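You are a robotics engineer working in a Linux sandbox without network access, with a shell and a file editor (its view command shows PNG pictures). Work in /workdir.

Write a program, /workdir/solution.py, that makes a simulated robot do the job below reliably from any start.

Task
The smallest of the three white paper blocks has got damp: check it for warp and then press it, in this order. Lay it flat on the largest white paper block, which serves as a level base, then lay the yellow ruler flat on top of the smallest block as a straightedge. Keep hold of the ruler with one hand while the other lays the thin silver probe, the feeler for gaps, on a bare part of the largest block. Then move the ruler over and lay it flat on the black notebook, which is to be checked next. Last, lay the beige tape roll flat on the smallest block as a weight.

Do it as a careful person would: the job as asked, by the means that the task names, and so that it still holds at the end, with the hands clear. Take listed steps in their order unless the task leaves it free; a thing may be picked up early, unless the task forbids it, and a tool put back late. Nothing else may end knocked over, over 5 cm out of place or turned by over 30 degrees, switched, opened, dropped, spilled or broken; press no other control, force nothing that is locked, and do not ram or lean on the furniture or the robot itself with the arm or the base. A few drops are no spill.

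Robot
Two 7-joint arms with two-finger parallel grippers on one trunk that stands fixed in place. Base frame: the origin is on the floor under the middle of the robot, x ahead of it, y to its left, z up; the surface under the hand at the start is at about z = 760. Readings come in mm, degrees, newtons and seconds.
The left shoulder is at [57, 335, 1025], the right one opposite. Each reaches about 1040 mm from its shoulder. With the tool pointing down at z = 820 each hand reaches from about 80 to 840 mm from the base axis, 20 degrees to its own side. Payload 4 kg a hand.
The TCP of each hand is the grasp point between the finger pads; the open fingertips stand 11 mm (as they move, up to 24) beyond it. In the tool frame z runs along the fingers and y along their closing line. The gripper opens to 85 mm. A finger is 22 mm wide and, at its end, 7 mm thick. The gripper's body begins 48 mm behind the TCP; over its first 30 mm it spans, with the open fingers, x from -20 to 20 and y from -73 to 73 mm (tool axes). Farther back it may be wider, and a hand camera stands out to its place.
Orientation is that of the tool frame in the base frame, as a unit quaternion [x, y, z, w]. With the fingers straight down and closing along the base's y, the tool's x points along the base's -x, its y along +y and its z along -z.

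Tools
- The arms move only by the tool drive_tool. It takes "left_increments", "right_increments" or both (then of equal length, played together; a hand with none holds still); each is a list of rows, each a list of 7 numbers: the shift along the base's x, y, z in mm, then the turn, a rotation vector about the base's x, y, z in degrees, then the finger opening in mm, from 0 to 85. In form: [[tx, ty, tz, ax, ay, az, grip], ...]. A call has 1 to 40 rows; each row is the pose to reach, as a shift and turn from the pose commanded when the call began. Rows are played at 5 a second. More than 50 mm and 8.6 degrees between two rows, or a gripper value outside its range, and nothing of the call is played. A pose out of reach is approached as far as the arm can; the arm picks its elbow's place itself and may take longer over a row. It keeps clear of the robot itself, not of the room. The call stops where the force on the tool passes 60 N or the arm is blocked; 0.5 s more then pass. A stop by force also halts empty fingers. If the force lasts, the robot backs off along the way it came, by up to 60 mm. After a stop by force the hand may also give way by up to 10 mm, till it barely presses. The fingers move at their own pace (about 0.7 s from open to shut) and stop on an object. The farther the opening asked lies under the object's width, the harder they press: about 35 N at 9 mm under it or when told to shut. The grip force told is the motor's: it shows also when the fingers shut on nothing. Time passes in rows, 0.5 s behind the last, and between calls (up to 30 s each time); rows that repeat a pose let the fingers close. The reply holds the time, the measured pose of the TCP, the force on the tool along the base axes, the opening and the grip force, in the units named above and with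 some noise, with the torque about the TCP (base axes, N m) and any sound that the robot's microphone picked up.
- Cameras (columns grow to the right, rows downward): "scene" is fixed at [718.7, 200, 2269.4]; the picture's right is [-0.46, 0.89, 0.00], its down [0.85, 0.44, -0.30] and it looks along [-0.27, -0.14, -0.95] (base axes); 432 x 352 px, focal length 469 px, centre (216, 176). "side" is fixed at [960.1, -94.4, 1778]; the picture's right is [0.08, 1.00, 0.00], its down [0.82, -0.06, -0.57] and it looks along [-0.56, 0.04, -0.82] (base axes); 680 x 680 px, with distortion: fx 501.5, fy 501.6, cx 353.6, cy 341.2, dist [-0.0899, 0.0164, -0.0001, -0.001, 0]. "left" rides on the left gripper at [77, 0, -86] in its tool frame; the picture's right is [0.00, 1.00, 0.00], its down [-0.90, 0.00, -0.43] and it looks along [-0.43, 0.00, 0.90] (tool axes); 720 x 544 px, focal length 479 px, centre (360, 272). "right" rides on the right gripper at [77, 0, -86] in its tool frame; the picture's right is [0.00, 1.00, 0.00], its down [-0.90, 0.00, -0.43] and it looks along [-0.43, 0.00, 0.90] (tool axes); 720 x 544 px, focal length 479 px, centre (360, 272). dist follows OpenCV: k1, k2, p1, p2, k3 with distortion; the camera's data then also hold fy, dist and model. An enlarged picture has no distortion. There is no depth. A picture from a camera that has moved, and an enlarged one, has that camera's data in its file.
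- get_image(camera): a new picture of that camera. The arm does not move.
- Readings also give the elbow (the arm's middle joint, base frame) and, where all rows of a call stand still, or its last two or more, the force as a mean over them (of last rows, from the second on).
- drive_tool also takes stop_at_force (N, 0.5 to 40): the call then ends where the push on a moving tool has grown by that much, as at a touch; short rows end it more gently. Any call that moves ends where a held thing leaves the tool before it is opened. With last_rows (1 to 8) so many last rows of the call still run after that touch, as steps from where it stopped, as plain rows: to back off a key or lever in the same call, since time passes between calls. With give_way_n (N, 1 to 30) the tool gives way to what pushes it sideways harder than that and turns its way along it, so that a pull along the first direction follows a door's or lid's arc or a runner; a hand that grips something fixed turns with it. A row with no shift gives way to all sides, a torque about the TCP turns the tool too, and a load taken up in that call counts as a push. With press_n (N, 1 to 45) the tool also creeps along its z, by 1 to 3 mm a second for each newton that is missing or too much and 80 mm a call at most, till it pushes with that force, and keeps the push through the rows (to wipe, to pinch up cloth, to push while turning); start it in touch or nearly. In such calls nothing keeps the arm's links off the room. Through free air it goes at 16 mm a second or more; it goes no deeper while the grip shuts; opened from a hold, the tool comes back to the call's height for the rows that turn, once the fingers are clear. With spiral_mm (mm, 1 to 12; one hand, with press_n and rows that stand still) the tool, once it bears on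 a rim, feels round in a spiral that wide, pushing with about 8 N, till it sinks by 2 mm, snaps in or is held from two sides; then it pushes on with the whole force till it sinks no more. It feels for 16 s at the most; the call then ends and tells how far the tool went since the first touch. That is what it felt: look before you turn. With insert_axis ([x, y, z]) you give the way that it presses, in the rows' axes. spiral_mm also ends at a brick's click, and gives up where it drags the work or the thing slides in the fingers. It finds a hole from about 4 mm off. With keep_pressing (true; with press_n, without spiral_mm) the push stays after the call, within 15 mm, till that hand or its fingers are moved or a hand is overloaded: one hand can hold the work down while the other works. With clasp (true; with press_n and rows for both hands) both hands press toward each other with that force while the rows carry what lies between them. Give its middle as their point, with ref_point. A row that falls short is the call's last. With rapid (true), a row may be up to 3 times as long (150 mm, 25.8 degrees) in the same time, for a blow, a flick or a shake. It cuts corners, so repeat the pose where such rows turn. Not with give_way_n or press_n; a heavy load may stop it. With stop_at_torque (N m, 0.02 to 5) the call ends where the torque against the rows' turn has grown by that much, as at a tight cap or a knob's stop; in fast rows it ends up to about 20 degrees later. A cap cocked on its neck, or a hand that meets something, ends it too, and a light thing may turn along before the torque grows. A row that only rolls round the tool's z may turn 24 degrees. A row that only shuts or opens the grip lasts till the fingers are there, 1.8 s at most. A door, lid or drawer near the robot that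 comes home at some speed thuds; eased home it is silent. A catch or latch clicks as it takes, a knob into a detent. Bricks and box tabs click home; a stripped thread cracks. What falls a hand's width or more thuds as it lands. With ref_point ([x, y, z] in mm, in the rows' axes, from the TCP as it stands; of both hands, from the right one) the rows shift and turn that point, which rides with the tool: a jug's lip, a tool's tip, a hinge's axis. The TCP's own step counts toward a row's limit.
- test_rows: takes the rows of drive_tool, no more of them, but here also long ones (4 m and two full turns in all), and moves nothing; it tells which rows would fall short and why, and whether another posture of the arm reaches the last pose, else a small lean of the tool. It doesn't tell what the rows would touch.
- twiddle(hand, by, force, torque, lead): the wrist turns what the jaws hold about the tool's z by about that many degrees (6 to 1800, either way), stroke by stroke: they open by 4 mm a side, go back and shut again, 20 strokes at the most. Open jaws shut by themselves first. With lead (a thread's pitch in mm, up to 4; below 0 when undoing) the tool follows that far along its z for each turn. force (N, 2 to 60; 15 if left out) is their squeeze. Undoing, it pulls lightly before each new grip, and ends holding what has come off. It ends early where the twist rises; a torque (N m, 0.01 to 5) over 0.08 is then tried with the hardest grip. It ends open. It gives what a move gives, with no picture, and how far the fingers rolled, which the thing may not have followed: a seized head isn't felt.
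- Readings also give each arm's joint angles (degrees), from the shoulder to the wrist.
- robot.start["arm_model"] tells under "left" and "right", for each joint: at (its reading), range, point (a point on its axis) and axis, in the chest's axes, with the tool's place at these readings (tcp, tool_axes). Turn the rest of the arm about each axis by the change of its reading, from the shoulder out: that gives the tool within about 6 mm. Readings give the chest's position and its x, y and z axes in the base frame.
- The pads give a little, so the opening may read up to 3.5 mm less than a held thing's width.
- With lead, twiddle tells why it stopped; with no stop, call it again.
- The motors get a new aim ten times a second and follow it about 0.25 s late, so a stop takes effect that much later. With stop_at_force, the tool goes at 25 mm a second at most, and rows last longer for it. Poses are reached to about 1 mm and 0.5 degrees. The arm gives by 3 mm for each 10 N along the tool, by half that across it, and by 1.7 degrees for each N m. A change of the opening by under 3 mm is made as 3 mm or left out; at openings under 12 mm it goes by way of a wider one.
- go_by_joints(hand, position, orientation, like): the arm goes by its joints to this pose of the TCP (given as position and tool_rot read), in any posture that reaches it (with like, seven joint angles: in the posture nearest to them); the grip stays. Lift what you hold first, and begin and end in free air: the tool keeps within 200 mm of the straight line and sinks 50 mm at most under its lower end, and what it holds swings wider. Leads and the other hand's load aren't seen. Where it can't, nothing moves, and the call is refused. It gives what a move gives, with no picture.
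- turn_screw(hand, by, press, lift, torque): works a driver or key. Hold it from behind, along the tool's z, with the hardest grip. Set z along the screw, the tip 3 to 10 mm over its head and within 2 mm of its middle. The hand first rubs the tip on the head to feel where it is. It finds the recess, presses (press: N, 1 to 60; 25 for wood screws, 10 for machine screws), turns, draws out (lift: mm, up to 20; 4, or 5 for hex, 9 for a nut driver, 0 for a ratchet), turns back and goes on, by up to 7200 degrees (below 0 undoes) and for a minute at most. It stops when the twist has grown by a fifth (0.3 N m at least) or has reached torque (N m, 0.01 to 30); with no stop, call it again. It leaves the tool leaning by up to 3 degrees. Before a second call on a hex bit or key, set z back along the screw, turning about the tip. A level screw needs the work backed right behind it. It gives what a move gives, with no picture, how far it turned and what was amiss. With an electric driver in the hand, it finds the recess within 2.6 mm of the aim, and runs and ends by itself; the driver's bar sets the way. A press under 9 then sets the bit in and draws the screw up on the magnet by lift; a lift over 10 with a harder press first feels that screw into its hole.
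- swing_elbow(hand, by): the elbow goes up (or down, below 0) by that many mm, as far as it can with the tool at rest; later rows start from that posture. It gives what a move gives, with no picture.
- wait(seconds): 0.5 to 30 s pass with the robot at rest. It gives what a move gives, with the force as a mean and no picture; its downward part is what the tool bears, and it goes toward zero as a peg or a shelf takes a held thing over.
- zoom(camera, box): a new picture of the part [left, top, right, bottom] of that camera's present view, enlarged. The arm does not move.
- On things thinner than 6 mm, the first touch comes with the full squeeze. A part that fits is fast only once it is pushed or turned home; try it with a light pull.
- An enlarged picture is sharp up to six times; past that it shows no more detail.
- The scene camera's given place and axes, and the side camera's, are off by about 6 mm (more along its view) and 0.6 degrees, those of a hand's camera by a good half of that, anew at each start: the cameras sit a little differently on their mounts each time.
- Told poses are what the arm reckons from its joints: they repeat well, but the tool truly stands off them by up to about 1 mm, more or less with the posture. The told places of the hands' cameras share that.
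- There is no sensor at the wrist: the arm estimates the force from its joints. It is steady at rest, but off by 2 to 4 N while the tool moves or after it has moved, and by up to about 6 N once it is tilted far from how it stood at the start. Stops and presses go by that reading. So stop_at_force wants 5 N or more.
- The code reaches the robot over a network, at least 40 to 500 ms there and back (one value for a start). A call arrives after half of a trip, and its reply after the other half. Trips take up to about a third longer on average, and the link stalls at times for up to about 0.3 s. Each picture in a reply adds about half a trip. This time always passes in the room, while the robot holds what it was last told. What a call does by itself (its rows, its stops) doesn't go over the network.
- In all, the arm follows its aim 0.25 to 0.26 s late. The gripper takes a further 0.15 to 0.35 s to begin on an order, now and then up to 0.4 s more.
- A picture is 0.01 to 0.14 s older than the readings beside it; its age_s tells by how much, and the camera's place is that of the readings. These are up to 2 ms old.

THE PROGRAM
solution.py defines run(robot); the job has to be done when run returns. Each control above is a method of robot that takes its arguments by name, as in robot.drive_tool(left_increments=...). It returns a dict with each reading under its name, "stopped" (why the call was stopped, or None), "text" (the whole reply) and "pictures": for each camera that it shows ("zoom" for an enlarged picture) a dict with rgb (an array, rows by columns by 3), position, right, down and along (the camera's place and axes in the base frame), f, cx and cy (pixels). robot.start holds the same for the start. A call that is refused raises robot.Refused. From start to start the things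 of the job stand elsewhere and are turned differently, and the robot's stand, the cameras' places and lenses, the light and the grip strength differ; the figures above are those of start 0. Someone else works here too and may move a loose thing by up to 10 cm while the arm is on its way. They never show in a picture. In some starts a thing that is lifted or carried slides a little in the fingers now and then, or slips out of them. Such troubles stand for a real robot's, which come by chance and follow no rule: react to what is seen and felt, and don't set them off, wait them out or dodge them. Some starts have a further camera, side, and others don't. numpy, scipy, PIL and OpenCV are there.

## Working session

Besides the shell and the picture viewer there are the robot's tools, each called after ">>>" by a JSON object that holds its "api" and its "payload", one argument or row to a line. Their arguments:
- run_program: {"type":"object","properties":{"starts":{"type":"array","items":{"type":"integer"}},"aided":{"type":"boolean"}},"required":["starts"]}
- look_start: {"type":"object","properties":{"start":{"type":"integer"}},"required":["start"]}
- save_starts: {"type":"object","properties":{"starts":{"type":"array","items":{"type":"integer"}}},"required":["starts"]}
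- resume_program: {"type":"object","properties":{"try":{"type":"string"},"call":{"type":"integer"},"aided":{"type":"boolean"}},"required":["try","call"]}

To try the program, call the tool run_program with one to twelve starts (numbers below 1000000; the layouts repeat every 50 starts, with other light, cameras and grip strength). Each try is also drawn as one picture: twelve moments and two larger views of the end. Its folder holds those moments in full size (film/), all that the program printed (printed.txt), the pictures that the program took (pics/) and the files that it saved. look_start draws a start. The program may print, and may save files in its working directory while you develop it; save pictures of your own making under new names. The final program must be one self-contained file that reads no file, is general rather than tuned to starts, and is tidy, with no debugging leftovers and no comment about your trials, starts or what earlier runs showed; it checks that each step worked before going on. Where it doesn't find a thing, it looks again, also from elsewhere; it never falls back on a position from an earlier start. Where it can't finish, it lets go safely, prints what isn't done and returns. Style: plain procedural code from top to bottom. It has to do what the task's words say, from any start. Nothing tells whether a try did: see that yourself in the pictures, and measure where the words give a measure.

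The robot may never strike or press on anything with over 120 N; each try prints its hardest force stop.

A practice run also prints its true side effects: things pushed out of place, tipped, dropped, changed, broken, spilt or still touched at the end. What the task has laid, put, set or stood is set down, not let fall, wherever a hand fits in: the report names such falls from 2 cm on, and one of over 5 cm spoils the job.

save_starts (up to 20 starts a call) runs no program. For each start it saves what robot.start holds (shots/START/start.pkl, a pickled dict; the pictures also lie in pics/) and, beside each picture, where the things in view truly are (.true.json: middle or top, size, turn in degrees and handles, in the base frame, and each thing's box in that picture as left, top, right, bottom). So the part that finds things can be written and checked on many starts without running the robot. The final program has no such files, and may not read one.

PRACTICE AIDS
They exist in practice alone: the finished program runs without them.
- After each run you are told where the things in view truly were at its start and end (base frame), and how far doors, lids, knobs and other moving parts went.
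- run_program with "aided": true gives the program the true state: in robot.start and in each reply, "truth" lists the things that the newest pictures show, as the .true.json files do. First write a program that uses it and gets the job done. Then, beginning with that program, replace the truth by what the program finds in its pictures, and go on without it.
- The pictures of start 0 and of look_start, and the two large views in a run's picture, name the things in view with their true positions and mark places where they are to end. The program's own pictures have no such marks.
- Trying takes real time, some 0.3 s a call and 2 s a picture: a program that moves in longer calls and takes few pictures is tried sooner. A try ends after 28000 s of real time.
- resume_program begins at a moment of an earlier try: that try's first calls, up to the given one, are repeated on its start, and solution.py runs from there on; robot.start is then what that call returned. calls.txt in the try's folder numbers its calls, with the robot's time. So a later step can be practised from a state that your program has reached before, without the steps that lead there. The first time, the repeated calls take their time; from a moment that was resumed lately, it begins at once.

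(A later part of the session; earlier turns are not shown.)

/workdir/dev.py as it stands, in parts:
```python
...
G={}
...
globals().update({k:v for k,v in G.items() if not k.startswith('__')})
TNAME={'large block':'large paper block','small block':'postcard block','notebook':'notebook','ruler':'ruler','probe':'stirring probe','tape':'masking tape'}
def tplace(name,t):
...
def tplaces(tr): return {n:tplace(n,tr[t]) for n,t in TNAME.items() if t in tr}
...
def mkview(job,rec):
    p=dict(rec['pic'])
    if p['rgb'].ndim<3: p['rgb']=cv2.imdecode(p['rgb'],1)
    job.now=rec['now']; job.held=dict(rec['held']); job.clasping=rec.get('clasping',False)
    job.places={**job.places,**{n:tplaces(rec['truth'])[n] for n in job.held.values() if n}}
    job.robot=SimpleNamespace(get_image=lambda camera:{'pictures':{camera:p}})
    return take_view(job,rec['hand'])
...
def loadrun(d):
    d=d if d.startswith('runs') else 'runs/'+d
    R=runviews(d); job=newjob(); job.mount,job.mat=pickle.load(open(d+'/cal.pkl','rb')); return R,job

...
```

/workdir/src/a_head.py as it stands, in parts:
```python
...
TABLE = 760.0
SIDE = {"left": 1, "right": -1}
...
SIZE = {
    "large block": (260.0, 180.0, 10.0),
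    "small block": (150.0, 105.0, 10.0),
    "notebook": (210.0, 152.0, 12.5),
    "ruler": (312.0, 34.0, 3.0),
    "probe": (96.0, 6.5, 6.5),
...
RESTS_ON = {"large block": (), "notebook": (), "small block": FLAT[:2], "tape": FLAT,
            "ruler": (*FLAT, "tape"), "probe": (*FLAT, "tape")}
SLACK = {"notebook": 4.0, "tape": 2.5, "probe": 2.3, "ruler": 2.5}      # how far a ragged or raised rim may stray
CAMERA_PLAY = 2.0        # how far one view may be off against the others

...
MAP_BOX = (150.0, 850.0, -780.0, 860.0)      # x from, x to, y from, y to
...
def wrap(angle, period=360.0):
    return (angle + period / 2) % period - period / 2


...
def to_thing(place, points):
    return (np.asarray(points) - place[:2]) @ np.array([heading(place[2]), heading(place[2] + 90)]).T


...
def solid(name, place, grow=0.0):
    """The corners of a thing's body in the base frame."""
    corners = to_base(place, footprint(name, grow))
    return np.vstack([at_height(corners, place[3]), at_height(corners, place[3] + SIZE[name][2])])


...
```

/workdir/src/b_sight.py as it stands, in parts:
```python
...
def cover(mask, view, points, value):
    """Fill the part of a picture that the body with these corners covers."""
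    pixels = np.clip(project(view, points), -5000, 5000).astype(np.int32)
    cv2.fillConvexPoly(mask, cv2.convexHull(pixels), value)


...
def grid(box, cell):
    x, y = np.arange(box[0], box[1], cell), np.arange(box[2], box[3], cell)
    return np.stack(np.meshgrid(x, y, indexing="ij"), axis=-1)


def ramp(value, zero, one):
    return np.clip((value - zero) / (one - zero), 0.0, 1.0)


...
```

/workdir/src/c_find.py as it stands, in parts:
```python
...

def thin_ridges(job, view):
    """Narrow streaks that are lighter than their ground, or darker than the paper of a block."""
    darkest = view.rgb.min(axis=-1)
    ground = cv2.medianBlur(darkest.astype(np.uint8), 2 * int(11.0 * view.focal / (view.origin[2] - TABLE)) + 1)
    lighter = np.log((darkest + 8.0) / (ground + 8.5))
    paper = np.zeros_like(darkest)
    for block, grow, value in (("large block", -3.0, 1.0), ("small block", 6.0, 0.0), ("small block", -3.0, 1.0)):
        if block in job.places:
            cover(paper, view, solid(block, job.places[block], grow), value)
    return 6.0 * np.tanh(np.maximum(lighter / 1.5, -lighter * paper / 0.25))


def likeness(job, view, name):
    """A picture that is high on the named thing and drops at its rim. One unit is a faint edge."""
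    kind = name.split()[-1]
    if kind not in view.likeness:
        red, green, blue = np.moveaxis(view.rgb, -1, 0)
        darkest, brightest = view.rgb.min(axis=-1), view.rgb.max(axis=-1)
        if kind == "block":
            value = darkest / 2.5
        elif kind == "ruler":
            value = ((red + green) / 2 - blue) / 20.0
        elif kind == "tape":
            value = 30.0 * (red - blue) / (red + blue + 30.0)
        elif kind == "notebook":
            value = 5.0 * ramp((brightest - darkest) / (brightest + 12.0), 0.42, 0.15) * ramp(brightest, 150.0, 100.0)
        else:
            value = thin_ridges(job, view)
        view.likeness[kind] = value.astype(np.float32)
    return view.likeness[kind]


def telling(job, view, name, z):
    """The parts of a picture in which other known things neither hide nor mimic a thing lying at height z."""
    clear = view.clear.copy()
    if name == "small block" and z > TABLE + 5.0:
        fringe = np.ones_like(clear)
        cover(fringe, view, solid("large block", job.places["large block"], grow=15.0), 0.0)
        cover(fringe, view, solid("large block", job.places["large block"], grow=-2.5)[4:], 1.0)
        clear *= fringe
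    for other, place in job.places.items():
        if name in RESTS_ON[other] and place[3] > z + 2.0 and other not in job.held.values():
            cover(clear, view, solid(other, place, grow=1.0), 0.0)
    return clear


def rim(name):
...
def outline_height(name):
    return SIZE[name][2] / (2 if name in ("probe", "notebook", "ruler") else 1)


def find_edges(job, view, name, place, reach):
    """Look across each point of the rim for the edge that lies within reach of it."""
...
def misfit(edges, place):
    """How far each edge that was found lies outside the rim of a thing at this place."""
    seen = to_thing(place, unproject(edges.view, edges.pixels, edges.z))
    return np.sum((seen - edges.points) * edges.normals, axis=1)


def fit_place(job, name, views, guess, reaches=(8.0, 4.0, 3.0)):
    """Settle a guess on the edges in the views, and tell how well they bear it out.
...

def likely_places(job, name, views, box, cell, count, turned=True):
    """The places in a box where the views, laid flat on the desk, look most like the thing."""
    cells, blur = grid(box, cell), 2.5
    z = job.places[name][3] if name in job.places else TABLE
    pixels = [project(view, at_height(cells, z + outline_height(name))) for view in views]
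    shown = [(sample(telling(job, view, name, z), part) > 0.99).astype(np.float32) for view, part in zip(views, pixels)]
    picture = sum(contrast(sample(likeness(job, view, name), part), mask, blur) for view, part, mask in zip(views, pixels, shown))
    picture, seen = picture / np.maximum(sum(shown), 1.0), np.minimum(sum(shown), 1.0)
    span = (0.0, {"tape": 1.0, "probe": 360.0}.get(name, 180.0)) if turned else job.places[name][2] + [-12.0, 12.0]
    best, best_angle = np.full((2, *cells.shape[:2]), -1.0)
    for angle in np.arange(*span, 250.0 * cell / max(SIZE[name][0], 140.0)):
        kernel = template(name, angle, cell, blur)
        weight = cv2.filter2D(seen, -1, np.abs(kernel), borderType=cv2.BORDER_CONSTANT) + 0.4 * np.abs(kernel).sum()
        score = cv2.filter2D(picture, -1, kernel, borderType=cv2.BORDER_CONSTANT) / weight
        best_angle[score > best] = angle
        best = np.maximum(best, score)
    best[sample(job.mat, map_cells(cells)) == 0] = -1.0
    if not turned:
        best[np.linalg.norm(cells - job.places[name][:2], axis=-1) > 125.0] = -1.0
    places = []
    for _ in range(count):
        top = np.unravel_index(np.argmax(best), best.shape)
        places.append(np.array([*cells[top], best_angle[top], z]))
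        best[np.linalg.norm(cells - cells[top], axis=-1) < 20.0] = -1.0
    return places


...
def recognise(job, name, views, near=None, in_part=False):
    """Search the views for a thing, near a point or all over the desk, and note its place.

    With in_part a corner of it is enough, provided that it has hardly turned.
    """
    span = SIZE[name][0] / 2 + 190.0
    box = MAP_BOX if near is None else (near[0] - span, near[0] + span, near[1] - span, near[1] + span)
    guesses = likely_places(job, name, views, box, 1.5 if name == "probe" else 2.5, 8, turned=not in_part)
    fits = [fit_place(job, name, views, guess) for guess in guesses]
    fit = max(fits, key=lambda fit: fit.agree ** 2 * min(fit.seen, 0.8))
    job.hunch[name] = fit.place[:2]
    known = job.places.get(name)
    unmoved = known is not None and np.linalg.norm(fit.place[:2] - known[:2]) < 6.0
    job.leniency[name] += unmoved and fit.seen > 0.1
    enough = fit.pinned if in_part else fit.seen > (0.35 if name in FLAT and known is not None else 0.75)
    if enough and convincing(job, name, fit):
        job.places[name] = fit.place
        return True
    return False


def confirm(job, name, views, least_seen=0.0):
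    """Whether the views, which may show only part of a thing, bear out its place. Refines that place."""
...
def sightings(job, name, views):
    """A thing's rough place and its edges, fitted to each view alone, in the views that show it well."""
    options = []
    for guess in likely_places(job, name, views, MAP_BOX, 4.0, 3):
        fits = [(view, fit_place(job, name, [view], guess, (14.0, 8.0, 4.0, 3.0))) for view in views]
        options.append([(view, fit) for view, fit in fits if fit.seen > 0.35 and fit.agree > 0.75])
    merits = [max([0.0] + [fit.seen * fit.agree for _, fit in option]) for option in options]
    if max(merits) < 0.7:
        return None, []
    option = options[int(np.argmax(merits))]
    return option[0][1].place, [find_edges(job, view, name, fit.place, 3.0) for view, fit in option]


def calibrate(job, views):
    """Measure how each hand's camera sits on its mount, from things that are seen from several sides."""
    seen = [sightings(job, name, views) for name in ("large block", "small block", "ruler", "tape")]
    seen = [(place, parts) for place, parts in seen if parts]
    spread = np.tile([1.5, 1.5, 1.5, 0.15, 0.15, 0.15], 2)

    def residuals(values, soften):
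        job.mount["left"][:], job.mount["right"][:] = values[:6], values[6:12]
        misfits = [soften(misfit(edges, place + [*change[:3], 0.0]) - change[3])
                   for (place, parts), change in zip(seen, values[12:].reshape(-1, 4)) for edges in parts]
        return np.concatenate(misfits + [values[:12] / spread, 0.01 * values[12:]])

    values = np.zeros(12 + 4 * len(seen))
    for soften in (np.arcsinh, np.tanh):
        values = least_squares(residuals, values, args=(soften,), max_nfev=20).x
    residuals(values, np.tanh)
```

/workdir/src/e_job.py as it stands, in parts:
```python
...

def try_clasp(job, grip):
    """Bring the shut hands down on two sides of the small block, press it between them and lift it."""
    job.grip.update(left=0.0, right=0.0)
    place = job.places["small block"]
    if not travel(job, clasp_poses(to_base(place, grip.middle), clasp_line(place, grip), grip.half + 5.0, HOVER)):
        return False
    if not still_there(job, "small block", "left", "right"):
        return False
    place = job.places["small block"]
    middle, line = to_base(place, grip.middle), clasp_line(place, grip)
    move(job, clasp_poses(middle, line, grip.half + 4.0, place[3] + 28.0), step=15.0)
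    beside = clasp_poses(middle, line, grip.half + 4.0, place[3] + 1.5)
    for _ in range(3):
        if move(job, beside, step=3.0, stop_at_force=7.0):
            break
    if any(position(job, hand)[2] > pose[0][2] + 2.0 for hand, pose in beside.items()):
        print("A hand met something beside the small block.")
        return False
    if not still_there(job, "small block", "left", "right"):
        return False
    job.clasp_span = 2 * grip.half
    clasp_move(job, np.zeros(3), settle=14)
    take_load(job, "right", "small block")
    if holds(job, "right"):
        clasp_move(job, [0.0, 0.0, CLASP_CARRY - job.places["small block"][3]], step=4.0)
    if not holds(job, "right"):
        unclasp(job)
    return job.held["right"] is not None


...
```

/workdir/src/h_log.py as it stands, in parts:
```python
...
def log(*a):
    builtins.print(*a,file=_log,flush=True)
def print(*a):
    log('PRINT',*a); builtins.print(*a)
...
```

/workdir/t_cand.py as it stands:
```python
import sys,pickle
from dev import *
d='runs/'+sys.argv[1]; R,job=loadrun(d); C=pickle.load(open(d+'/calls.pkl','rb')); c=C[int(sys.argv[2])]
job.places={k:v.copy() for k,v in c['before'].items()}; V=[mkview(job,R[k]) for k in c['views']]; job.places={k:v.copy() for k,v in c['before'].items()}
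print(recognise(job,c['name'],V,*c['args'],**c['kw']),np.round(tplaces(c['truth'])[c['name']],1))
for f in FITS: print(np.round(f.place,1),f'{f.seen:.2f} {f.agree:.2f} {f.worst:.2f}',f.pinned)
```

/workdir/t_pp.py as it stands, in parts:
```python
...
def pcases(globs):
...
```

View /workdir/v/s.png

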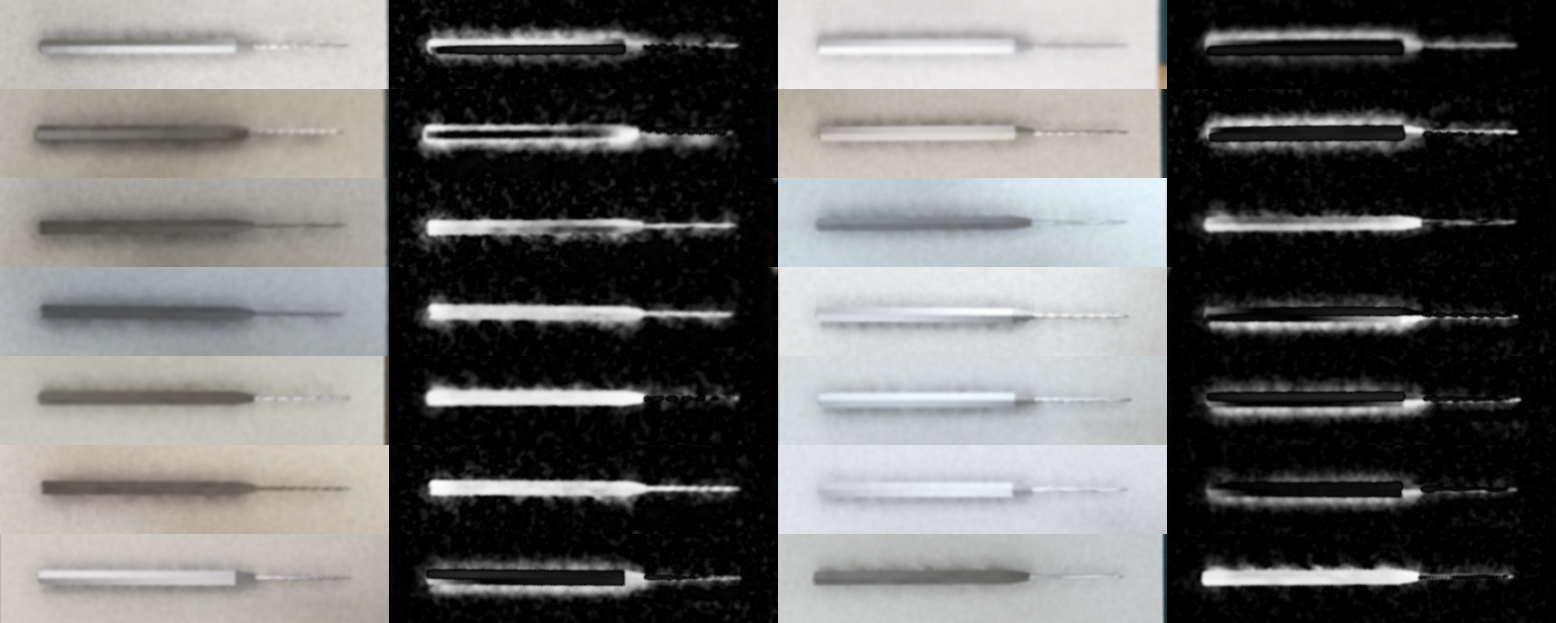

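```bash
cd /workdir && python3 - <<'EOF'
p='/workdir/src/c_find.py'; s=open(p).read()
old=s[s.index("def thin_ridges"):s.index("def likeness")]
new='''def thin_ridges(job, view):
    """Narrow streaks: those lighter than their ground, and on the paper of a block any with sharp outlines."""
    darkest = view.rgb.min(axis=-1)
    widths = (2 * int(radius * view.focal / (view.origin[2] - TABLE)) + 1 for radius in (1.0, 4.5, 11.0))
    fine, wide, around = (max(3, width) for width in widths)
    lighter = np.log((darkest + 8.0) / (cv2.medianBlur(darkest.astype(np.uint8), around) + 8.5))
    outlines = cv2.morphologyEx(np.log(darkest + 8.0), cv2.MORPH_GRADIENT, np.ones((fine, fine), np.uint8))
    filled = cv2.morphologyEx(outlines, cv2.MORPH_CLOSE, cv2.getStructuringElement(cv2.MORPH_ELLIPSE, (wide, wide)))
    paper = np.zeros_like(darkest)
    for block in {"large block", "small block"} & set(job.places):
        cover(paper, view, solid(block, job.places[block], grow=-5.0)[4:], 1.0)
    return 6.0 * np.tanh(np.maximum(lighter / 1.5, filled * paper / 0.25))


'''
s=s.replace(old,new)
s=s.replace('''        clear *= fringe
''','''        clear *= fringe
    if name == "probe" and "small block" in job.places:
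        fringe = np.ones_like(clear)
        cover(fringe, view, solid("small block", job.places["small block"], grow=4.0), 0.0)
        cover(fringe, view, solid("small block", job.places["small block"], grow=-5.0)[4:], 1.0)
        clear *= fringe
''')
open(p,'w').write(s)
EOF
python3 t_pp.py; cat > t_pp2.py <<'EOF'
from t_pp import *
def one(g):
    out=[]; rng=np.random.default_rng(1)
    for d,i,job,v,who in pcases([g]):
        t=job.places['probe'].copy(); job.places['probe']=t+[*rng.normal(0,1.5,2),rng.normal(0,1),0]
        ok=confirm(job,'probe',[v]); f=job.fits[0]; e=np.r_[to_thing(t,f.place[:2]),wrap(f.place[2]-t[2])]; r=None
        if who=='locate':
            job.places['probe']=t+[30,30,20,0]; ok2=recognise(job,'probe',[v],t[:2]); F=sorted(job.fits,key=lambda f:-f.agree**2*min(f.seen,.8)); g=F[0]
            r=(ok2,np.round(np.r_[to_thing(t,g.place[:2]),wrap(g.place[2]-t[2])]),round(g.agree,2),round(g.worst,2),round(max([0]+[f.agree for f in F if abs(to_thing(t,f.place[:2])[1])>12]),2))
        out.append((d,i,who,ok,f.agree,f.worst,e,r))
    return out
with Pool(2) as p: O=sum(p.map(one,[os.path.basename(d) for g in sys.argv[1:] for d in sorted(glob.glob('runs/'+g))]),[])
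for who in('locate','check_for_warp'):
    L=[o for o in O if o[2]==who]; E=np.abs([o[6] for o in L])
    print(who,sum(o[3] for o in L),'/',len(L),'agree',np.round(sorted(o[4] for o in L)[:5],2),'worst',np.round(sorted(o[5] for o in L)[:5],2),'err',np.round(E.max(0),1),np.round(E.mean(0),1))
    for o in L:
        if not o[3] or (o[7] and (not o[7][0] or np.abs(o[7][1]).max()>6 or o[7][4]>0.6)): print('   ',o[0],o[1],o[3],round(o[4],2),round(o[5],2),np.round(o[6],1),o[7])
EOF
python3 t_pp2.py '010_*' '011_*' '014_*'
```

```text
locate 40 / 43 agree [0.54 0.57 0.57 0.68 0.7 ] worst [0.03 0.09 0.31 0.34 0.42] err [2.7 4.2 3. ] [0.8 1.  0.6]
    010_start12 48 True 0.93 0.84 [-0.7  0.2  0.2] (False, array([-1.,  0.,  0.]), np.float64(0.93), np.float64(0.84), np.float64(0.51))
    010_start2 25 True 0.79 0.64 [ 0.3 -1.2  0.7] (False, array([  78.,    0., -174.]), np.float64(0.49), np.float64(0.0), np.float64(0.45))
    010_start2 30 True 0.94 0.92 [ 1.2 -4.2  3. ] (False, array([ -28., -135., -105.]), np.float64(0.67), np.float64(0.61), np.float64(0.67))
    010_start20 27 True 0.71 0.49 [-1.7  0.9 -0.7] (False, array([-197.,  137., -180.]), np.float64(0.86), np.float64(0.72), np.float64(0.86))
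    010_start20 32 True 0.7 0.44 [-0.9  0.7 -0.8] (True, array([ 65.,  -1., 176.]), np.float64(0.76), np.float64(0.64), np.float64(0.51))
    010_start25 37 False 0.57 0.34 [-1.8  0.2 -0.5] (True, array([  39., -162.,    1.]), np.float64(0.62), np.float64(0.54), np.float64(0.62))
    010_start25 42 True 0.95 0.9 [ 1.  -0.2 -0.1] (False, array([ 2., -5.,  4.]), np.float64(0.97), np.float64(0.96), np.float64(0.55))
    010_start27 28 False 0.57 0.09 [ 0.1  1.2 -1.1] (False, array([ 0.,  1., -1.]), np.float64(0.57), np.float64(0.09), np.float64(0.53))
    010_start27 33 False 0.54 0.03 [-0.8  2.  -1.3] (False, array([-1.,  2., -1.]), np.float64(0.55), np.float64(0.04), np.float64(0.27))
    011_start50 50 True 0.99 0.98 [ 0.8  2.6 -1.2] (True, array([ 45.,   2., 179.]), np.float64(0.82), np.float64(0.5), np.float64(0.48))
    011_start52 33 True 0.89 0.77 [ 0.1  0.7 -0.3] (False, array([  56.,   -0., -178.]), np.float64(0.59), np.float64(0.0), np.float64(0.28))
    011_start52 38 True 0.88 0.83 [ 0.9 -2.5  2.2] (False, array([ -33., -120., -102.]), np.float64(0.52), np.float64(0.0), np.float64(0.54))
    011_start53 34 True 0.73 0.42 [-1.9 -1.  -0. ] (True, array([-2., -1., -0.]), np.float64(0.73), np.float64(0.42), np.float64(0.63))
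    014_start57 25 True 0.72 0.69 [-0.5  1.5  0.4] (False, array([-27.,   7.,  -3.]), np.float64(0.57), np.float64(0.0), np.float64(0.71))
    014_start57 30 True 0.78 0.59 [-0.3  0.2 -0.3] (False, array([ 64., 110.,  61.]), np.float64(0.66), np.float64(0.24), np.float64(0.66))
    014_start59 39 True 0.91 0.8 [ 1.1 -0.6 -0. ] (False, array([  8., 124., 180.]), np.float64(0.54), np.float64(0.41), np.float64(0.54))
    014_start61 41 True 0.93 0.85 [ 0.4 -1.5 -0. ] (False, array([ 0., -1., -0.]), np.float64(0.93), np.float64(0.85), np.float64(0.55))
    014_start62 30 True 0.96 0.9 [-0.4 -1.4  0.4] (False, array([-0., -1.,  0.]), np.float64(0.96), np.float64(0.9), np.float64(0.32))Traceback (most recent call last):
  File "/workdir/t_pp2.py", line 15, in <module>
    print(who,sum(o[3] for o in L),'/',len(L),'agree',np.round(sorted(o[4] for o in L)[:5],2),'worst',np.round(sorted(o[5] for o in L)[:5],2),'err',np.round(E.max(0),1),np.round(E.mean(0),1))
                                                                                                                                                             ~~~~~^^^
    return umr_maximum(a, axis, None, out, keepdims, initial, where)
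ValueError: zero-size array to reduction operation maximum which has no identity
```

View /workdir/v/s.png

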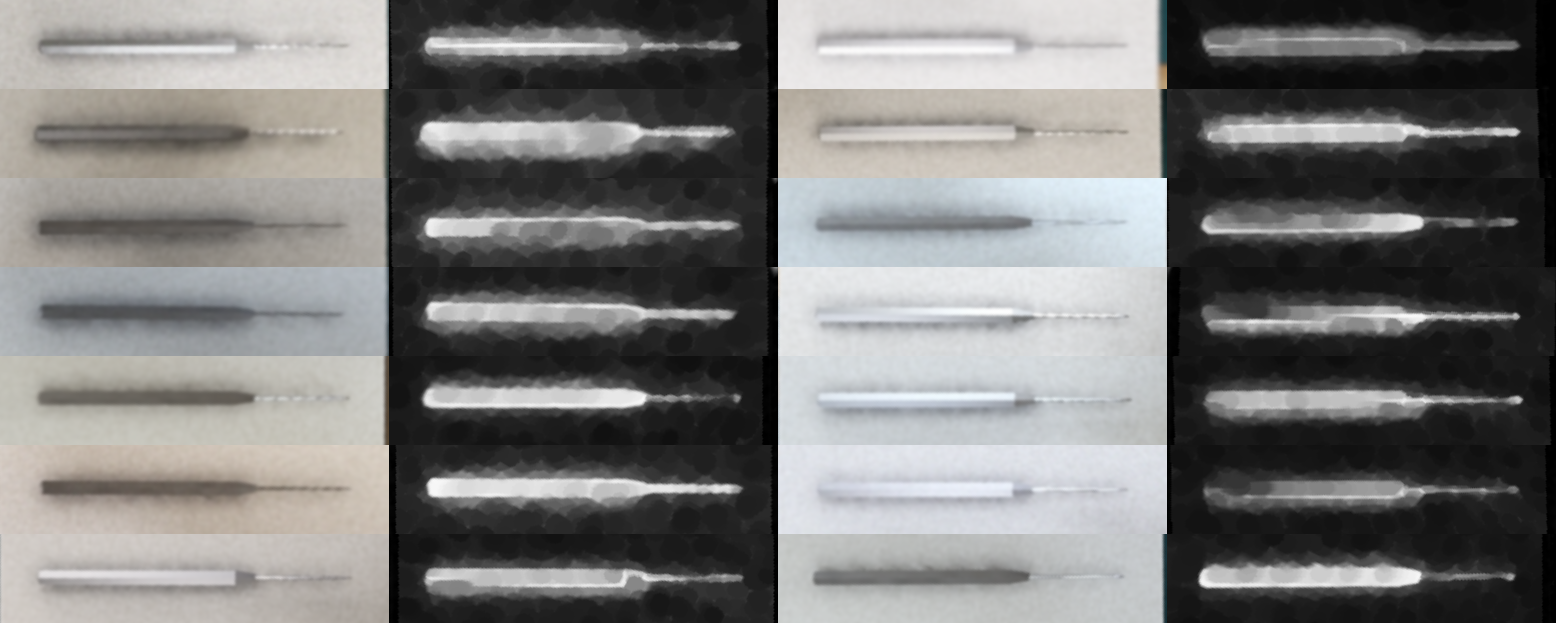

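```bash
cd /workdir && cat > t_pp2.py <<'EOF'
from t_pp import *
def disc(n): return cv2.getStructuringElement(cv2.MORPH_ELLIPSE,(n,n))
def mk(var):
    def tr(job,view):
        darkest = view.rgb.min(axis=-1); sc=view.focal / (view.origin[2] - TABLE); W=lambda r:max(3,2*int(r*sc)+1)
        lighter = np.log((darkest + 8.0) / (cv2.medianBlur(darkest.astype(np.uint8), W(11)) + 8.5)); L=np.log(darkest+8.0)
        kind,gain,extra=var
        if kind=='grad': o=cv2.morphologyEx(L, cv2.MORPH_GRADIENT, np.ones((W(1),W(1)), np.uint8))
        if kind=='dog': o=np.abs(cv2.GaussianBlur(L,(0,0),0.6*sc)-cv2.GaussianBlur(L,(0,0),1.5*sc))
        if kind=='med': o=np.abs(L-np.log(cv2.medianBlur(darkest.astype(np.uint8),W(7))+8.5))
        if kind=='hat':
            o=np.maximum(cv2.morphologyEx(L,cv2.MORPH_TOPHAT,disc(W(4.5))),cv2.morphologyEx(L,cv2.MORPH_BLACKHAT,disc(W(4.5))))
        f=cv2.morphologyEx(o,cv2.MORPH_CLOSE,disc(W(4.5)))
        if extra: f=cv2.morphologyEx(f,cv2.MORPH_TOPHAT,disc(W(extra)))
        paper = np.zeros_like(darkest)
        for block in {"large block", "small block"} & set(job.places): cover(paper, view, solid(block, job.places[block], grow=-5.0)[4:], 1.0)
        return 6.0 * np.tanh(np.maximum(lighter / 1.5, f * paper / gain))
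    return tr
def one(a):
    g,var=a
    if var: G['thin_ridges']=mk(var)
    out=[]; rng=np.random.default_rng(1)
    for d,i,job,v,who in pcases([g]):
        t=job.places['probe'].copy(); job.places['probe']=t+[*rng.normal(0,1.5,2),rng.normal(0,1),0]
        ok=confirm(job,'probe',[v]); f=job.fits[0]; e=np.r_[to_thing(t,f.place[:2]),wrap(f.place[2]-t[2])]; r=None
        if who=='locate' and f.seen<0.99: continue
        if who=='locate' and not any(o[2]=='locate' for o in out):
            job.places['probe']=t+[30,30,20,0]; ok2=recognise(job,'probe',[v],t[:2]); F=sorted(job.fits,key=lambda f:-f.agree**2*min(f.seen,.8)); g=F[0]
            r=(ok2,np.round(np.r_[to_thing(t,g.place[:2]),wrap(g.place[2]-t[2])]),round(g.agree,2),round(g.worst,2),round(max([0]+[f.agree for f in F if abs(to_thing(t,f.place[:2])[1])>12 and f.seen>.75]),2))
        out.append((d,i,who,ok,f.agree,f.worst,e,r))
    return out
if __name__=='__main__':
  for var in eval(sys.argv[1]):
    with Pool(2) as p: O=sum(p.map(one,[(os.path.basename(d),var) for g in sys.argv[2:] for d in sorted(glob.glob('runs/'+g))]),[])
    print(var)
    for who in('locate','still_there'):
        L=[o for o in O if o[2]==who]; E=np.abs([o[6] for o in L])
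        print('  ',who,sum(o[3] for o in L),'/',len(L),'agree',np.round(sorted(o[4] for o in L)[:4],2),'worst',np.round(sorted(o[5] for o in L)[:3],2),'err',np.round(E.max(0),1),np.round(E.mean(0),1))
    L=[o for o in O if o[7]]; print('   recog right',sum(o[7][0] and np.abs(o[7][1]).max()<7 for o in L),'wrong',[(o[0],o[7][1].tolist()) for o in L if o[7][0] and np.abs(o[7][1]).max()>=7],'of',len(L),'rival',np.sort([o[7][4] for o in L])[-3:])
EOF
time python3 t_pp2.py "[('grad',0.25,0),('grad',0.15,7),('dog',0.03,0),('dog',0.02,7),('med',0.15,0),('hat',0.2,0),('hat',0.12,7)]" '010_*' '011_*' '014_*'
```

```text
('grad', 0.25, 0)
   locate 26 / 29 agree [0.54 0.57 0.57 0.68] worst [0.03 0.09 0.31] err [2.7 2.  1.3] [0.8 0.8 0.5]
   still_there 24 / 26 agree [0.56 0.73 0.74 0.76] worst [0.   0.   0.47] err [2.9 4.9 3.8] [1.  2.  1.1]
   recog right 15 wrong [('010_start25', [39.0, -162.0, 1.0])] of 22 rival [0.55 0.6  0.62]
('grad', 0.15, 7)
   locate 28 / 29 agree [0.61 0.64 0.7  0.72] worst [0.44 0.44 0.45] err [2.7 2.2 1.1] [0.9 0.8 0.4]
   still_there 25 / 26 agree [0.74 0.77 0.79 0.8 ] worst [0.   0.6  0.66] err [5.7 4.8 3.1] [1.3 2.  1.3]
   recog right 18 wrong [('014_start57', [40.0, 133.0, 2.0]), ('014_start59', [38.0, 124.0, -0.0])] of 22 rival [0.65 0.65 0.65]
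('dog', 0.03, 0)
   locate 28 / 29 agree [0.74 0.76 0.81 0.81] worst [0.   0.48 0.52] err [2.8 2.7 1.4] [1.3 0.7 0.6]
   still_there 15 / 26 agree [0.43 0.5  0.5  0.5 ] worst [0. 0. 0.] err [6.1 4.5 3.3] [1.3 1.3 1.3]
   recog right 16 wrong [('011_start52', [53.0, -0.0, -177.0])] of 22 rival [0.53 0.55 0.58]
('dog', 0.02, 7)
   locate 28 / 29 agree [0.81 0.81 0.85 0.86] worst [0.   0.62 0.69] err [3.5 2.7 1.4] [1.4 0.7 0.6]
   still_there 25 / 26 agree [0.71 0.73 0.73 0.76] worst [0.  0.5 0.5] err [3.4 4.5 3.7] [1.5 1.5 1.2]
   recog right 17 wrong [('014_start57', [9.0, 172.0, -178.0]), ('014_start59', [38.0, 125.0, -1.0])] of 22 rival [0.64 0.64 0.64]
('med', 0.15, 0)
   locate 29 / 29 agree [0.62 0.66 0.68 0.74] worst [0.27 0.33 0.4 ] err [2.8 3.5 1.4] [1.1 1.3 0.5]
   still_there 25 / 26 agree [0.68 0.74 0.81 0.84] worst [0.   0.63 0.72] err [3.2 3.9 3.8] [1.  1.3 0.8]
   recog right 15 wrong [] of 22 rival [0.51 0.53 0.55]
('hat', 0.2, 0)
   locate 26 / 29 agree [0.59 0.6  0.73 0.74] worst [0.   0.27 0.33] err [3.  3.9 1.7] [1.1 1.4 0.5]
   still_there 23 / 26 agree [0.6  0.71 0.76 0.78] worst [0.   0.   0.01] err [3.2 5.  3.8] [1.2 1.5 0.9]
   recog right 14 wrong [('011_start53', [-15.0, 1.0, -0.0])] of 22 rival [0.46 0.51 0.55]
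('hat', 0.12, 7)
   locate 28 / 29 agree [0.81 0.83 0.87 0.87] worst [0.   0.5  0.64] err [2.9 3.5 1.1] [1.1 1.2 0.5]
   still_there 25 / 26 agree [0.78 0.85 0.86 0.88] worst [0.  0.7 0.8] err [3.8 3.8 3.6] [1.4 1.6 0.9]
   recog right 17 wrong [] of 22 rival [0.28 0.34 0.51]
real	1m54.434s
user	3m40.533s
sys	0m1.606s
```

```bash
cd /workdir && python3 - <<'EOF'
p='/workdir/src/c_find.py'; s=open(p).read()
old=s[s.index("def thin_ridges"):s.index("def likeness")]
new='''def disc(view, radius):
    """A round kernel that has about this radius on the table."""
    width = 2 * max(1, int(radius * view.focal / (view.origin[2] - TABLE))) + 1
    return cv2.getStructuringElement(cv2.MORPH_ELLIPSE, (width, width))


def thin_ridges(job, view):
    """Narrow streaks: those lighter than their ground, and on the paper of a block the darker ones too."""
    darkest = view.rgb.min(axis=-1)
    shade, narrow = np.log(darkest + 8.0), disc(view, 4.5)
    lighter = shade - np.log(cv2.medianBlur(darkest.astype(np.uint8), len(disc(view, 11.0))) + 8.5)
    streaks = np.maximum(cv2.morphologyEx(shade, cv2.MORPH_TOPHAT, narrow), cv2.morphologyEx(shade, cv2.MORPH_BLACKHAT, narrow))
    streaks = cv2.morphologyEx(cv2.morphologyEx(streaks, cv2.MORPH_CLOSE, narrow), cv2.MORPH_TOPHAT, disc(view, 7.0))
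    paper = np.zeros_like(darkest)
    for block in {"large block", "small block"} & set(job.places):
        cover(paper, view, solid(block, job.places[block], grow=-5.0)[4:], 1.0)
    return 6.0 * np.tanh(np.maximum(lighter / 1.5, streaks * paper / 0.12))


'''
s=s.replace(old,new)
s=s.replace('''ramp(brightest, 150.0, 100.0)
''','''ramp(brightest, 150.0, 100.0)
            value = cv2.morphologyEx(value, cv2.MORPH_OPEN, disc(view, 2.5))
''')
old=s[s.index("def telling"):s.index("def rim")]
new='''def hide_rim(mask, view, name, place, outside, inside):
    """Take a band along a thing's rim, with its side faces, out of a mask."""
    rest = np.ones_like(mask)
    cover(rest, view, solid(name, place, grow=outside), 0.0)
    cover(rest, view, solid(name, place, grow=-inside)[4:], 1.0)
    mask *= rest


def telling(job, view, name, z):
    """The parts of a picture in which other known things neither hide nor mimic a thing lying at height z."""
    clear = view.clear.copy()
    if name == "small block" and z > TABLE + 5.0:
        hide_rim(clear, view, "large block", job.places["large block"], 15.0, 2.5)
    if name == "probe" and z > TABLE + 5.0 and "small block" in job.places:
        hide_rim(clear, view, "small block", job.places["small block"], 4.0, 5.0)
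    for other, place in job.places.items():
        if name in RESTS_ON[other] and place[3] > z + 2.0 and other not in job.held.values():
            cover(clear, view, solid(other, place, grow=1.0), 0.0)
    return clear


'''
s=s.replace(old,new)
s=s.replace('''    return SIZE[name][2] / (2 if name in ("probe", "notebook", "ruler") else 1)''','''    return SIZE[name][2] / (1 if name.endswith("block") else 2)''')
s=s.replace('''def likely_places(job, name, views, box, cell, count, turned=True):
    """The places in a box where the views, laid flat on the desk, look most like the thing."""
    cells, blur = grid(box, cell), 2.5
''','''def likely_places(job, name, views, cell, count, near=None, turned=True):
    """The places, near a point or anywhere, where the views laid flat on the desk look most like the thing."""
    span = SIZE[name][0] / 2 + STRAY + 55.0
    box = MAP_BOX if near is None else (near[0] - span, near[0] + span, near[1] - span, near[1] + span)
    cells, blur = grid(box, cell), 2.5
''')
s=s.replace('''    if not turned:
        best[np.linalg.norm(cells - job.places[name][:2], axis=-1) > 125.0] = -1.0
''','''    if near is not None:
        best[np.linalg.norm(cells - near, axis=-1) > STRAY] = -1.0
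''')
s=s.replace('''    span = (0.0, {"tape": 1.0, "probe": 360.0}.get(name, 180.0)) if turned''','''    angles = (0.0, {"tape": 1.0, "probe": 360.0}.get(name, 180.0)) if turned''').replace("np.arange(*span, 250.0","np.arange(*angles, 250.0")
s=s.replace('''    span = SIZE[name][0] / 2 + 190.0
    box = MAP_BOX if near is None else (near[0] - span, near[0] + span, near[1] - span, near[1] + span)
    guesses = likely_places(job, name, views, box, 1.5 if name == "probe" else 2.5, 8, turned=not in_part)
''','''    guesses = likely_places(job, name, views, 1.5 if name == "probe" else 2.5, 8, near, turned=not in_part)
''')
s=s.replace("likely_places(job, name, views, MAP_BOX, 4.0, 3)","likely_places(job, name, views, 4.0, 3)")
open(p,'w').write(s)
p='/workdir/src/a_head.py'; s=open(p).read()
s=s.replace('''CAMERA_PLAY =''','''STRAY = 130.0            # how far from its last place a thing is sought at first
CAMERA_PLAY =''')
open(p,'w').write(s)
EOF
python3 t_pp2.py "[None]" '010_*' '011_*' '014_*'; python3 t_cand.py 014_start59 5 | head -4
cat > t_cal.py <<'EOF'
import sys
from t_conf import *
def true_mount(d):
    R,job=loadrun(d); cal={h:m.copy() for h,m in job.mount.items()}; parts=[]
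    for r in R:
        T=tplaces(r['truth'])
        if len(T)<6: continue
        job.places={k:x.copy() for k,x in T.items()}; v=mkview(job,r)
        for n in ('large block','small block','ruler'):
            if n in r['held'].values() or abs(T[n][3]-760)>1 or r['who'][-1] not in('survey','locate') and r['subject']!=n: continue
            job.places[n][3]=760; f=fit_place(job,n,[v],job.places[n],(8.,4.,3.))
            if f.agree>0.9 and f.seen>0.15 and np.linalg.norm(f.place[:2]-T[n][:2])<9: parts.append((job.places[n].copy(),find_edges(job,v,n,f.place,3.0),v.origin[2]<1000))
    def res(x):
        job.mount['left'][:],job.mount['right'][:]=x[:6],x[6:]
        return np.concatenate([np.arcsinh(misfit(e,p)) for p,e,_ in parts]+[x*0.3])
    def rms(c): 
        res(c); return [np.sqrt(np.mean(np.concatenate([[0]]+[misfit(e,p) for p,e,lo in parts if lo==k])**2)) for k in (False,True)]
    c=np.r_[cal['left'],cal['right']]; x=least_squares(res,c).x
    return d[5:],c,x,rms(c),rms(x)
if __name__=='__main__':
    np.set_printoptions(suppress=True,linewidth=200,precision=1)
    with Pool(2) as p:
        for d,c,x,a,b in p.map(true_mount,sorted(glob.glob('runs/'+sys.argv[1]))): print(d[-7:],'true',x,'\n   err',c-x,'rms far/near',np.round(a,1),'->',np.round(b,1))
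EOF
python3 t_cal.py '014_*'
```

```text
None
   locate 28 / 29 agree [0.81 0.83 0.87 0.87] worst [0.   0.5  0.64] err [2.9 3.5 1.1] [1.1 1.2 0.5]
   still_there 25 / 26 agree [0.78 0.85 0.86 0.88] worst [0.  0.7 0.8] err [3.8 3.8 3.6] [1.4 1.6 0.9]
   recog right 17 wrong [] of 22 rival [0.61 0.62 0.64]
True [ 516.  -516.   -33.   759.6]
[ 516.9 -516.4    0.   760. ] 1.00 0.88 0.64 True
[ 840.4 -267.9    0.   760. ] 0.84 0.15 0.00 False
[720.4 418.4   0.  760. ] 0.14 0.54 0.54 False
start51 true [ 3.  -0.9 -1.4  0.  -0.   0.  -1.6  1.3 -3.  -0.   0.1  0.3] 
   err [-0.1  1.1  0.1  0.1 -0.1  0.1 -0.1 -0.  -0.6  0.1 -0.1 -0. ] rms far/near [0.9 0.7] -> [0.7 0.6]
start54 true [-1.   3.3  6.1 -0.2  0.2 -0.3  2.3  1.6 -8.8 -0.1  0.1 -0. ] 
   err [ 1.3 -0.9 -3.   0.  -0.   0.1 -1.8  0.5 -0.1  0.1  0.2 -0.2] rms far/near [1.2 1.2] -> [1.  0.3]
start57 true [-2.3 -2.  -3.8  0.1  0.1 -0.1  1.3  2.4  3.5  0.6  0.4  0.3] 
   err [-0.7  2.6 -1.   0.1 -0.1  0.2 -2.2 -0.8 -1.3 -0.2  0.1  0.2] rms far/near [1.5 1.7] -> [0.8 0.5]
start58 true [ 2.  -4.1  0.5  0.3  0.   0.  -1.8  2.2  5.3  0.  -0.1 -0.1] 
   err [-2.5  3.1 -0.7 -0.1  0.2 -0.   0.1 -0.1 -1.9 -0.   0.  -0.1] rms far/near [2.7 3. ] -> [1.4 1. ]
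start59 true [-1.7  0.1  3.8  0.2 -0.5 -0.5  3.6  1.  -7.1 -0.1  0.2  0.1] 
   err [-1.3 -1.4 -0.9 -0.3  0.3  0.2 -2.   1.5 -2.6  0.1  0.3 -0.3] rms far/near [1.6 1.1] -> [1.  0.7]
start60 true [-0.8  1.   4.2  0.1  0.   0.1 -1.7 -1.9  4.  -0.1  0.   0.2] 
   err [ 0.6  0.2 -1.1 -0.  -0.  -0.  -1.2  1.2 -1.4  0.1  0.1 -0.1] rms far/near [0.9 0.8] -> [0.7 0.3]
start61 true [ 1.7 -2.8 -2.   0.4  0.4 -0.1  0.5 -0.7  3.3 -0.1 -0.2 -0.1] 
   err [-0.6  0.8  1.5  0.  -0.   0.1  0.   0.1  0.5  0.2  0.1 -0.3] rms far/near [1.3 1.1] -> [0.8 0.8]
start62 true [ 1.5 -0.4 -1.9  0.1  0.2  0.2  1.1 -2.   3.6 -0.2 -0.1  0.5] 
   err [ 1.1  2.  -0.8  0.1 -0.2  0.  -0.6  2.7 -2.4  0.3 -0.  -0.1] rms far/near [1.1 1.1] -> [0.7 0.6]
start63 true [-2.5  0.1 -5.1  0.1  0.1 -0.5  1.6  1.2 -5.   0.1 -0.2 -0.2] 
   err [ 1.2  0.5 -0.2  0.  -0.1  0.  -1.5  0.5  0.1 -0.   0.2 -0. ] rms far/near [0.8 0.8] -> [0.7 0.4]
start64 true [ 0.3  0.8 -3.5  0.   0.3 -0.1  2.  -2.4 -4.8 -0.   0.1 -0.2] 
   err [ 2.   0.7 -1.3  0.2 -0.1 -0.1 -0.7  2.3  0.1  0.3  0.1  0.1] rms far/near [0.9 1.4] -> [0.8 0.3]
```

```bash
cd /workdir && cat > t_cal2.py <<'EOF'
import sys
from t_cal import *
src=open('src/c_find.py').read(); src=src[src.index('def calibrate'):]
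def one(d):
    _,c,x,_,_=true_mount(d); R,job=loadrun(d); out=[]
    if R[6]['who'][-2]!='try_clasp' or np.linalg.norm(np.subtract(R[0]['truth']['postcard block']['centre'],R[7]['truth']['postcard block']['centre']))>2: return None
    for n,sp in CASES:
        exec(src.replace('[1.5, 1.5, 1.5, 0.15, 0.15, 0.15]',str([sp[0]]*3+[sp[1]]*3)),G)
        job.places={}; job.mount={h:np.zeros(6) for h in SIDE}; V=[mkview(job,r) for r in R[:n]]
        G['calibrate'](job,V); e=(np.r_[job.mount['left'],job.mount['right']]-x).reshape(2,6)
        # error at 130 mm and 450 mm along the view
        out.append([np.hypot(e[:,0]+D*np.radians(e[:,4]),e[:,1]-D*np.radians(e[:,3])) for D in (130,450)]+[np.abs(e[:,2])])
    return out
CASES=[(6,(1.5,.15)),(6,(3,.1)),(6,(3,.3)),(8,(1.5,.15)),(8,(3,.15)),(8,(3,.3))]
with Pool(2) as p: O=np.array([o for o in p.map(one,sorted(glob.glob('runs/014_*')+glob.glob('runs/011_start5[02356]'))) if o])
for i,c in enumerate(CASES): print(c,'rms near/far/z',np.round(np.sqrt((O[:,i]**2).mean((0,2))),1),'max',np.round(O[:,i].max((0,2)),1))
EOF
time python3 t_cal2.py; grep -v "^    view" runs/014_start51/log.txt | cut -c1-180 | sed -n '60,74p;142,160p'
```

```text
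Shell command timed out.
Tool interaction exceeded 880.0 seconds.
```

```bash

```

```text
(no output)
```

```bash
cd /workdir && pkill -f t_cal2; uptime; export OMP_NUM_THREADS=1 OPENBLAS_NUM_THREADS=1; cat > /tmp/q.py <<'EOF'
import time
from t_cal import *
R,job=loadrun('014_start58'); job.mount={h:np.zeros(6) for h in SIDE}; V=[mkview(job,r) for r in R[:8]]
t=time.time(); calibrate(job,V); print(time.time()-t, job.mount)
EOF
PYTHONPATH=. timeout 120 python3 /tmp/q.py; grep -v "^    view" runs/014_start51/log.txt | cut -c1-180 | sed -n '60,74p;142,160p'
```

```text
 18:34:17 up  1:59,  0 users,  load average: 4.06, 4.38, 3.11
    40 t88.1 try_pinch |l [561.3, 373.1, 846.7] y90 F[0.2, -0.6, 0.3] g41.6 j73 
   confirm ruler True [560.0, 347.9, 89.9, 760.0] ERR [-0.0, -2.1, -0.1, 0.4] cpu 0.0 seen 0.56 agree 1.00 worst 1.00 pin 1 at [560.0, 348.0, 90.0, 760.0]
    42 t89.4 try_pinch |l [561.3, 371.4, 818.6] y90 F[0.2, -0.2, 0.5] g41.6 j72 
        >> ruler [579.0, 333.0, 762.0] -90.0 tilt 0
    43 t93.0 touch_down |l [561.5, 371.9, 785.1] y90 F[-0.9, -0.1, 1.5] g41.6 j71 stopped in row 15 (left hand): touch
        >> ruler [597.0, 318.0, 761.0] -90.0 tilt 0
    44 t94.4 touch_down |l [562.0, 371.6, 785.0] y90 F[1.3, 0.1, 1.1] g42.0 j71 stopped in row 4 (left hand): touch
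PRINT The fingers met something beside the ruler.
  -> try_pinch False
    45 t96.1 pick_up |l [560.9, 371.8, 846.3] y90 F[-0.4, -0.2, -0.8] g41.6 j74 
find left ruler
    46 t99.9 find |l [509.2, 337.4, 1104.1] y11 F[-0.1, 0.8, -0.1] g84.7 j148 
   recognise ruler True [597.4, 315.7, 89.7, 760.0] ERR [0.4, -1.3, -0.3, 0.4] cpu 0.7 seen 1.00 agree 1.00 worst 1.00 pin 1 at [597.0, 316.0, 90.0, 760.0]
   grip ruler mid [0. 0.] turn 0.0 open 46.0 free 27.6
try_pinch left ruler
    87 t163.6 try_pinch |r [508.1, -502.9, 822.2] y-40 F[-0.7, -0.3, 1.4] g36.3 j126 
    88 t167.5 touch_down |r [507.8, -502.9, 782.8] y-40 F[-1.0, 1.0, 1.7] g36.7 j124 stopped in row 16 (right hand): touch
   confirm tape True [538.3, -467.0, 0.0, 760.0] ERR [-0.7, -0.0, 0.0, 0.4] cpu 0.0 seen 0.31 agree 1.00 worst 0.99 pin 1 at [538.0, -467.0, 0.0, 760.0]
    90 t168.6 shut_on |r [507.9, -503.0, 788.3] y-40 F[-0.2, 1.7, 0.6] g36.7 j124 
    91 t170.2 set_grip |r [507.8, -502.9, 788.0] y-40 F[-0.1, 1.7, 0.6] g16.7 j124 
        >> masking tape [538.0, -468.0, 773.0] -114.0 tilt 0
    92 t171.8 try_pinch |r [508.2, -503.6, 823.6] y-40 F[-0.3, 1.6, -1.0] g16.7 j126 
        >> masking tape [538.0, -468.0, 808.0] -114.0 tilt 1
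  -> try_pinch True
lay_on right small block
    93 t174.9 lay_on |r [457.6, -212.7, 823.9] y-40 F[-0.3, 0.1, -0.4] g16.5 j86 
        >> masking tape [488.0, -177.0, 788.0] -115.0 tilt 2
    94 t175.6 lay_on |r [455.8, -202.0, 823.5] y-40 F[-0.3, -0.2, -0.3] g5.3 j86 stopped in row 1 (right hand): the held thing left the tool
        >> masking tape [489.0, -178.0, 772.0] -112.0 tilt 0
PRINT The tape is not in the right hand.
  -> lay_on False
locate right small block tape
    95 t178.2 locate |r [431.2, -54.7, 1054.8] y26 F[0.6, -0.3, -1.4] g84.7 j140 
   confirm small block True [442.1, 89.5, -11.7, 770.0] ERR [-0.9, -0.5, 0.3, 0.0] cpu 0.0 seen 0.92 agree 1.00 worst 0.99 pin 1 at [442.0, 89.0, -12.0, 770.0]Traceback (most recent call last):
  File "/tmp/q.py", line 2, in <module>
    from t_cal import *
  File "/workdir/t_cal.py", line 2, in <module>
    from t_conf import *
  File "/workdir/t_conf.py", line 2, in <module>
    from dev import *
  File "/workdir/dev.py", line 1, in <module>
    import pickle,glob,os,numpy as np,cv2,time
ModuleNotFoundError: No module named 'cv2'
```

```bash
cd /workdir && ps aux --sort=-%cpu | head -4 | cut -c1-150; cp /tmp/q.py q.py; export OMP_NUM_THREADS=1 OPENBLAS_NUM_THREADS=1; timeout 120 python3 q.py
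```

```text
USER       PID %CPU %MEM    VSZ   RSS TTY      STAT START   TIME COMMAND
root        51 10.1  0.0      0     0 ?        S    16:35  12:06 [kswapd0]
root         1  0.3  0.3  64768 12688 ?        S<Ll 16:35   0:27 /process_api --firecracker-init --addr 0.0.0.0:2024 --max-ws-buffer-size 32768 --bloc
3.6146225929260254 {'left': array([ 2.42234566, -7.56265994, -0.51567371, -0.27500581,  0.25375828,
       -0.20305771]), 'right': array([-2.07679292e+00,  2.33433154e+00,  3.55099916e+00, -6.57817254e-04,
       -6.43385831e-02, -1.67867590e-01])}
```

```bash
cd /workdir && free -m | head -2; export OMP_NUM_THREADS=1 OPENBLAS_NUM_THREADS=1; cat > t_cal2.py <<'EOF'
import sys
from t_conf import *
src=open('src/c_find.py').read(); src=src[src.index('def calibrate'):]
CASES=eval(sys.argv[1])
def one(d):
    R,job=loadrun(d); out=[]
    if R[6]['who'][-2]!='try_clasp' or np.linalg.norm(np.subtract(R[0]['truth']['postcard block']['centre'],R[7]['truth']['postcard block']['centre']))>2: return None
    tests=[]
    for i,r in enumerate(R):
        T=tplaces(r['truth']); n=r['subject']
        if len(T)==6 and r['who'][-2]=='try_pinch' and abs(T[n][3]-760)<1 and len([t for t in tests if t[1]==n])<1 and np.linalg.norm(r['places'][n][:2]-T[n][:2])<8: tests.append((i,n,T))
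    for n,sp in CASES:
        exec(src.replace('[1.5, 1.5, 1.5, 0.15, 0.15, 0.15]',str([sp[0]]*3+[sp[1]]*3)),G)
        job.places={}; job.mount={h:np.zeros(6) for h in SIDE}; V=[mkview(job,r) for r in R[:n]]
        G['calibrate'](job,V); del V; E=[]
        for i,m,T in tests:
            job.places={k:x.copy() for k,x in T.items()}; v=mkview(job,R[i]); job.places[m][3]=760; f=fit_place(job,m,[v],job.places[m]); e=to_thing(T[m],f.place[:2])
            E.append(np.linalg.norm(e)/1.4 if m=='tape' else abs(e[1])); FITS.clear()
        out.append(E)
    return out
with Pool(2,maxtasksperchild=1) as p: O=[o for o in p.map(one,sorted(glob.glob('runs/014_*')+glob.glob('runs/011_start5[02356]')),1) if o]
for i,c in enumerate(CASES):
    E=np.concatenate([o[i] for o in O]); print(c,len(E),'rms',np.sqrt((E**2).mean()).round(2),'max',np.sort(E)[-4:].round(1))
EOF
time timeout 500 python3 t_cal2.py "[(6,(1.5,.15)),(6,(3,.15)),(8,(1.5,.15)),(8,(3,.15)),(8,(3,.3))]"
```

```text
               total        used        free      shared  buff/cache   available
Mem:            3984         341        3545          13         317        3643
(6, (1.5, 0.15)) 39 rms 1.2 max [2.1 2.4 2.8 2.8]
(6, (3, 0.15)) 39 rms 1.35 max [2.  2.4 3.  3.5]
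(8, (1.5, 0.15)) 39 rms 0.97 max [1.5 1.6 1.7 2.2]
(8, (3, 0.15)) 39 rms 1.1 max [1.7 1.8 2.2 2.6]
(8, (3, 0.3)) 39 rms 1.0 max [1.6 1.7 1.9 2.4]
real	2m7.559s
user	3m54.030s
sys	0m1.459s
```

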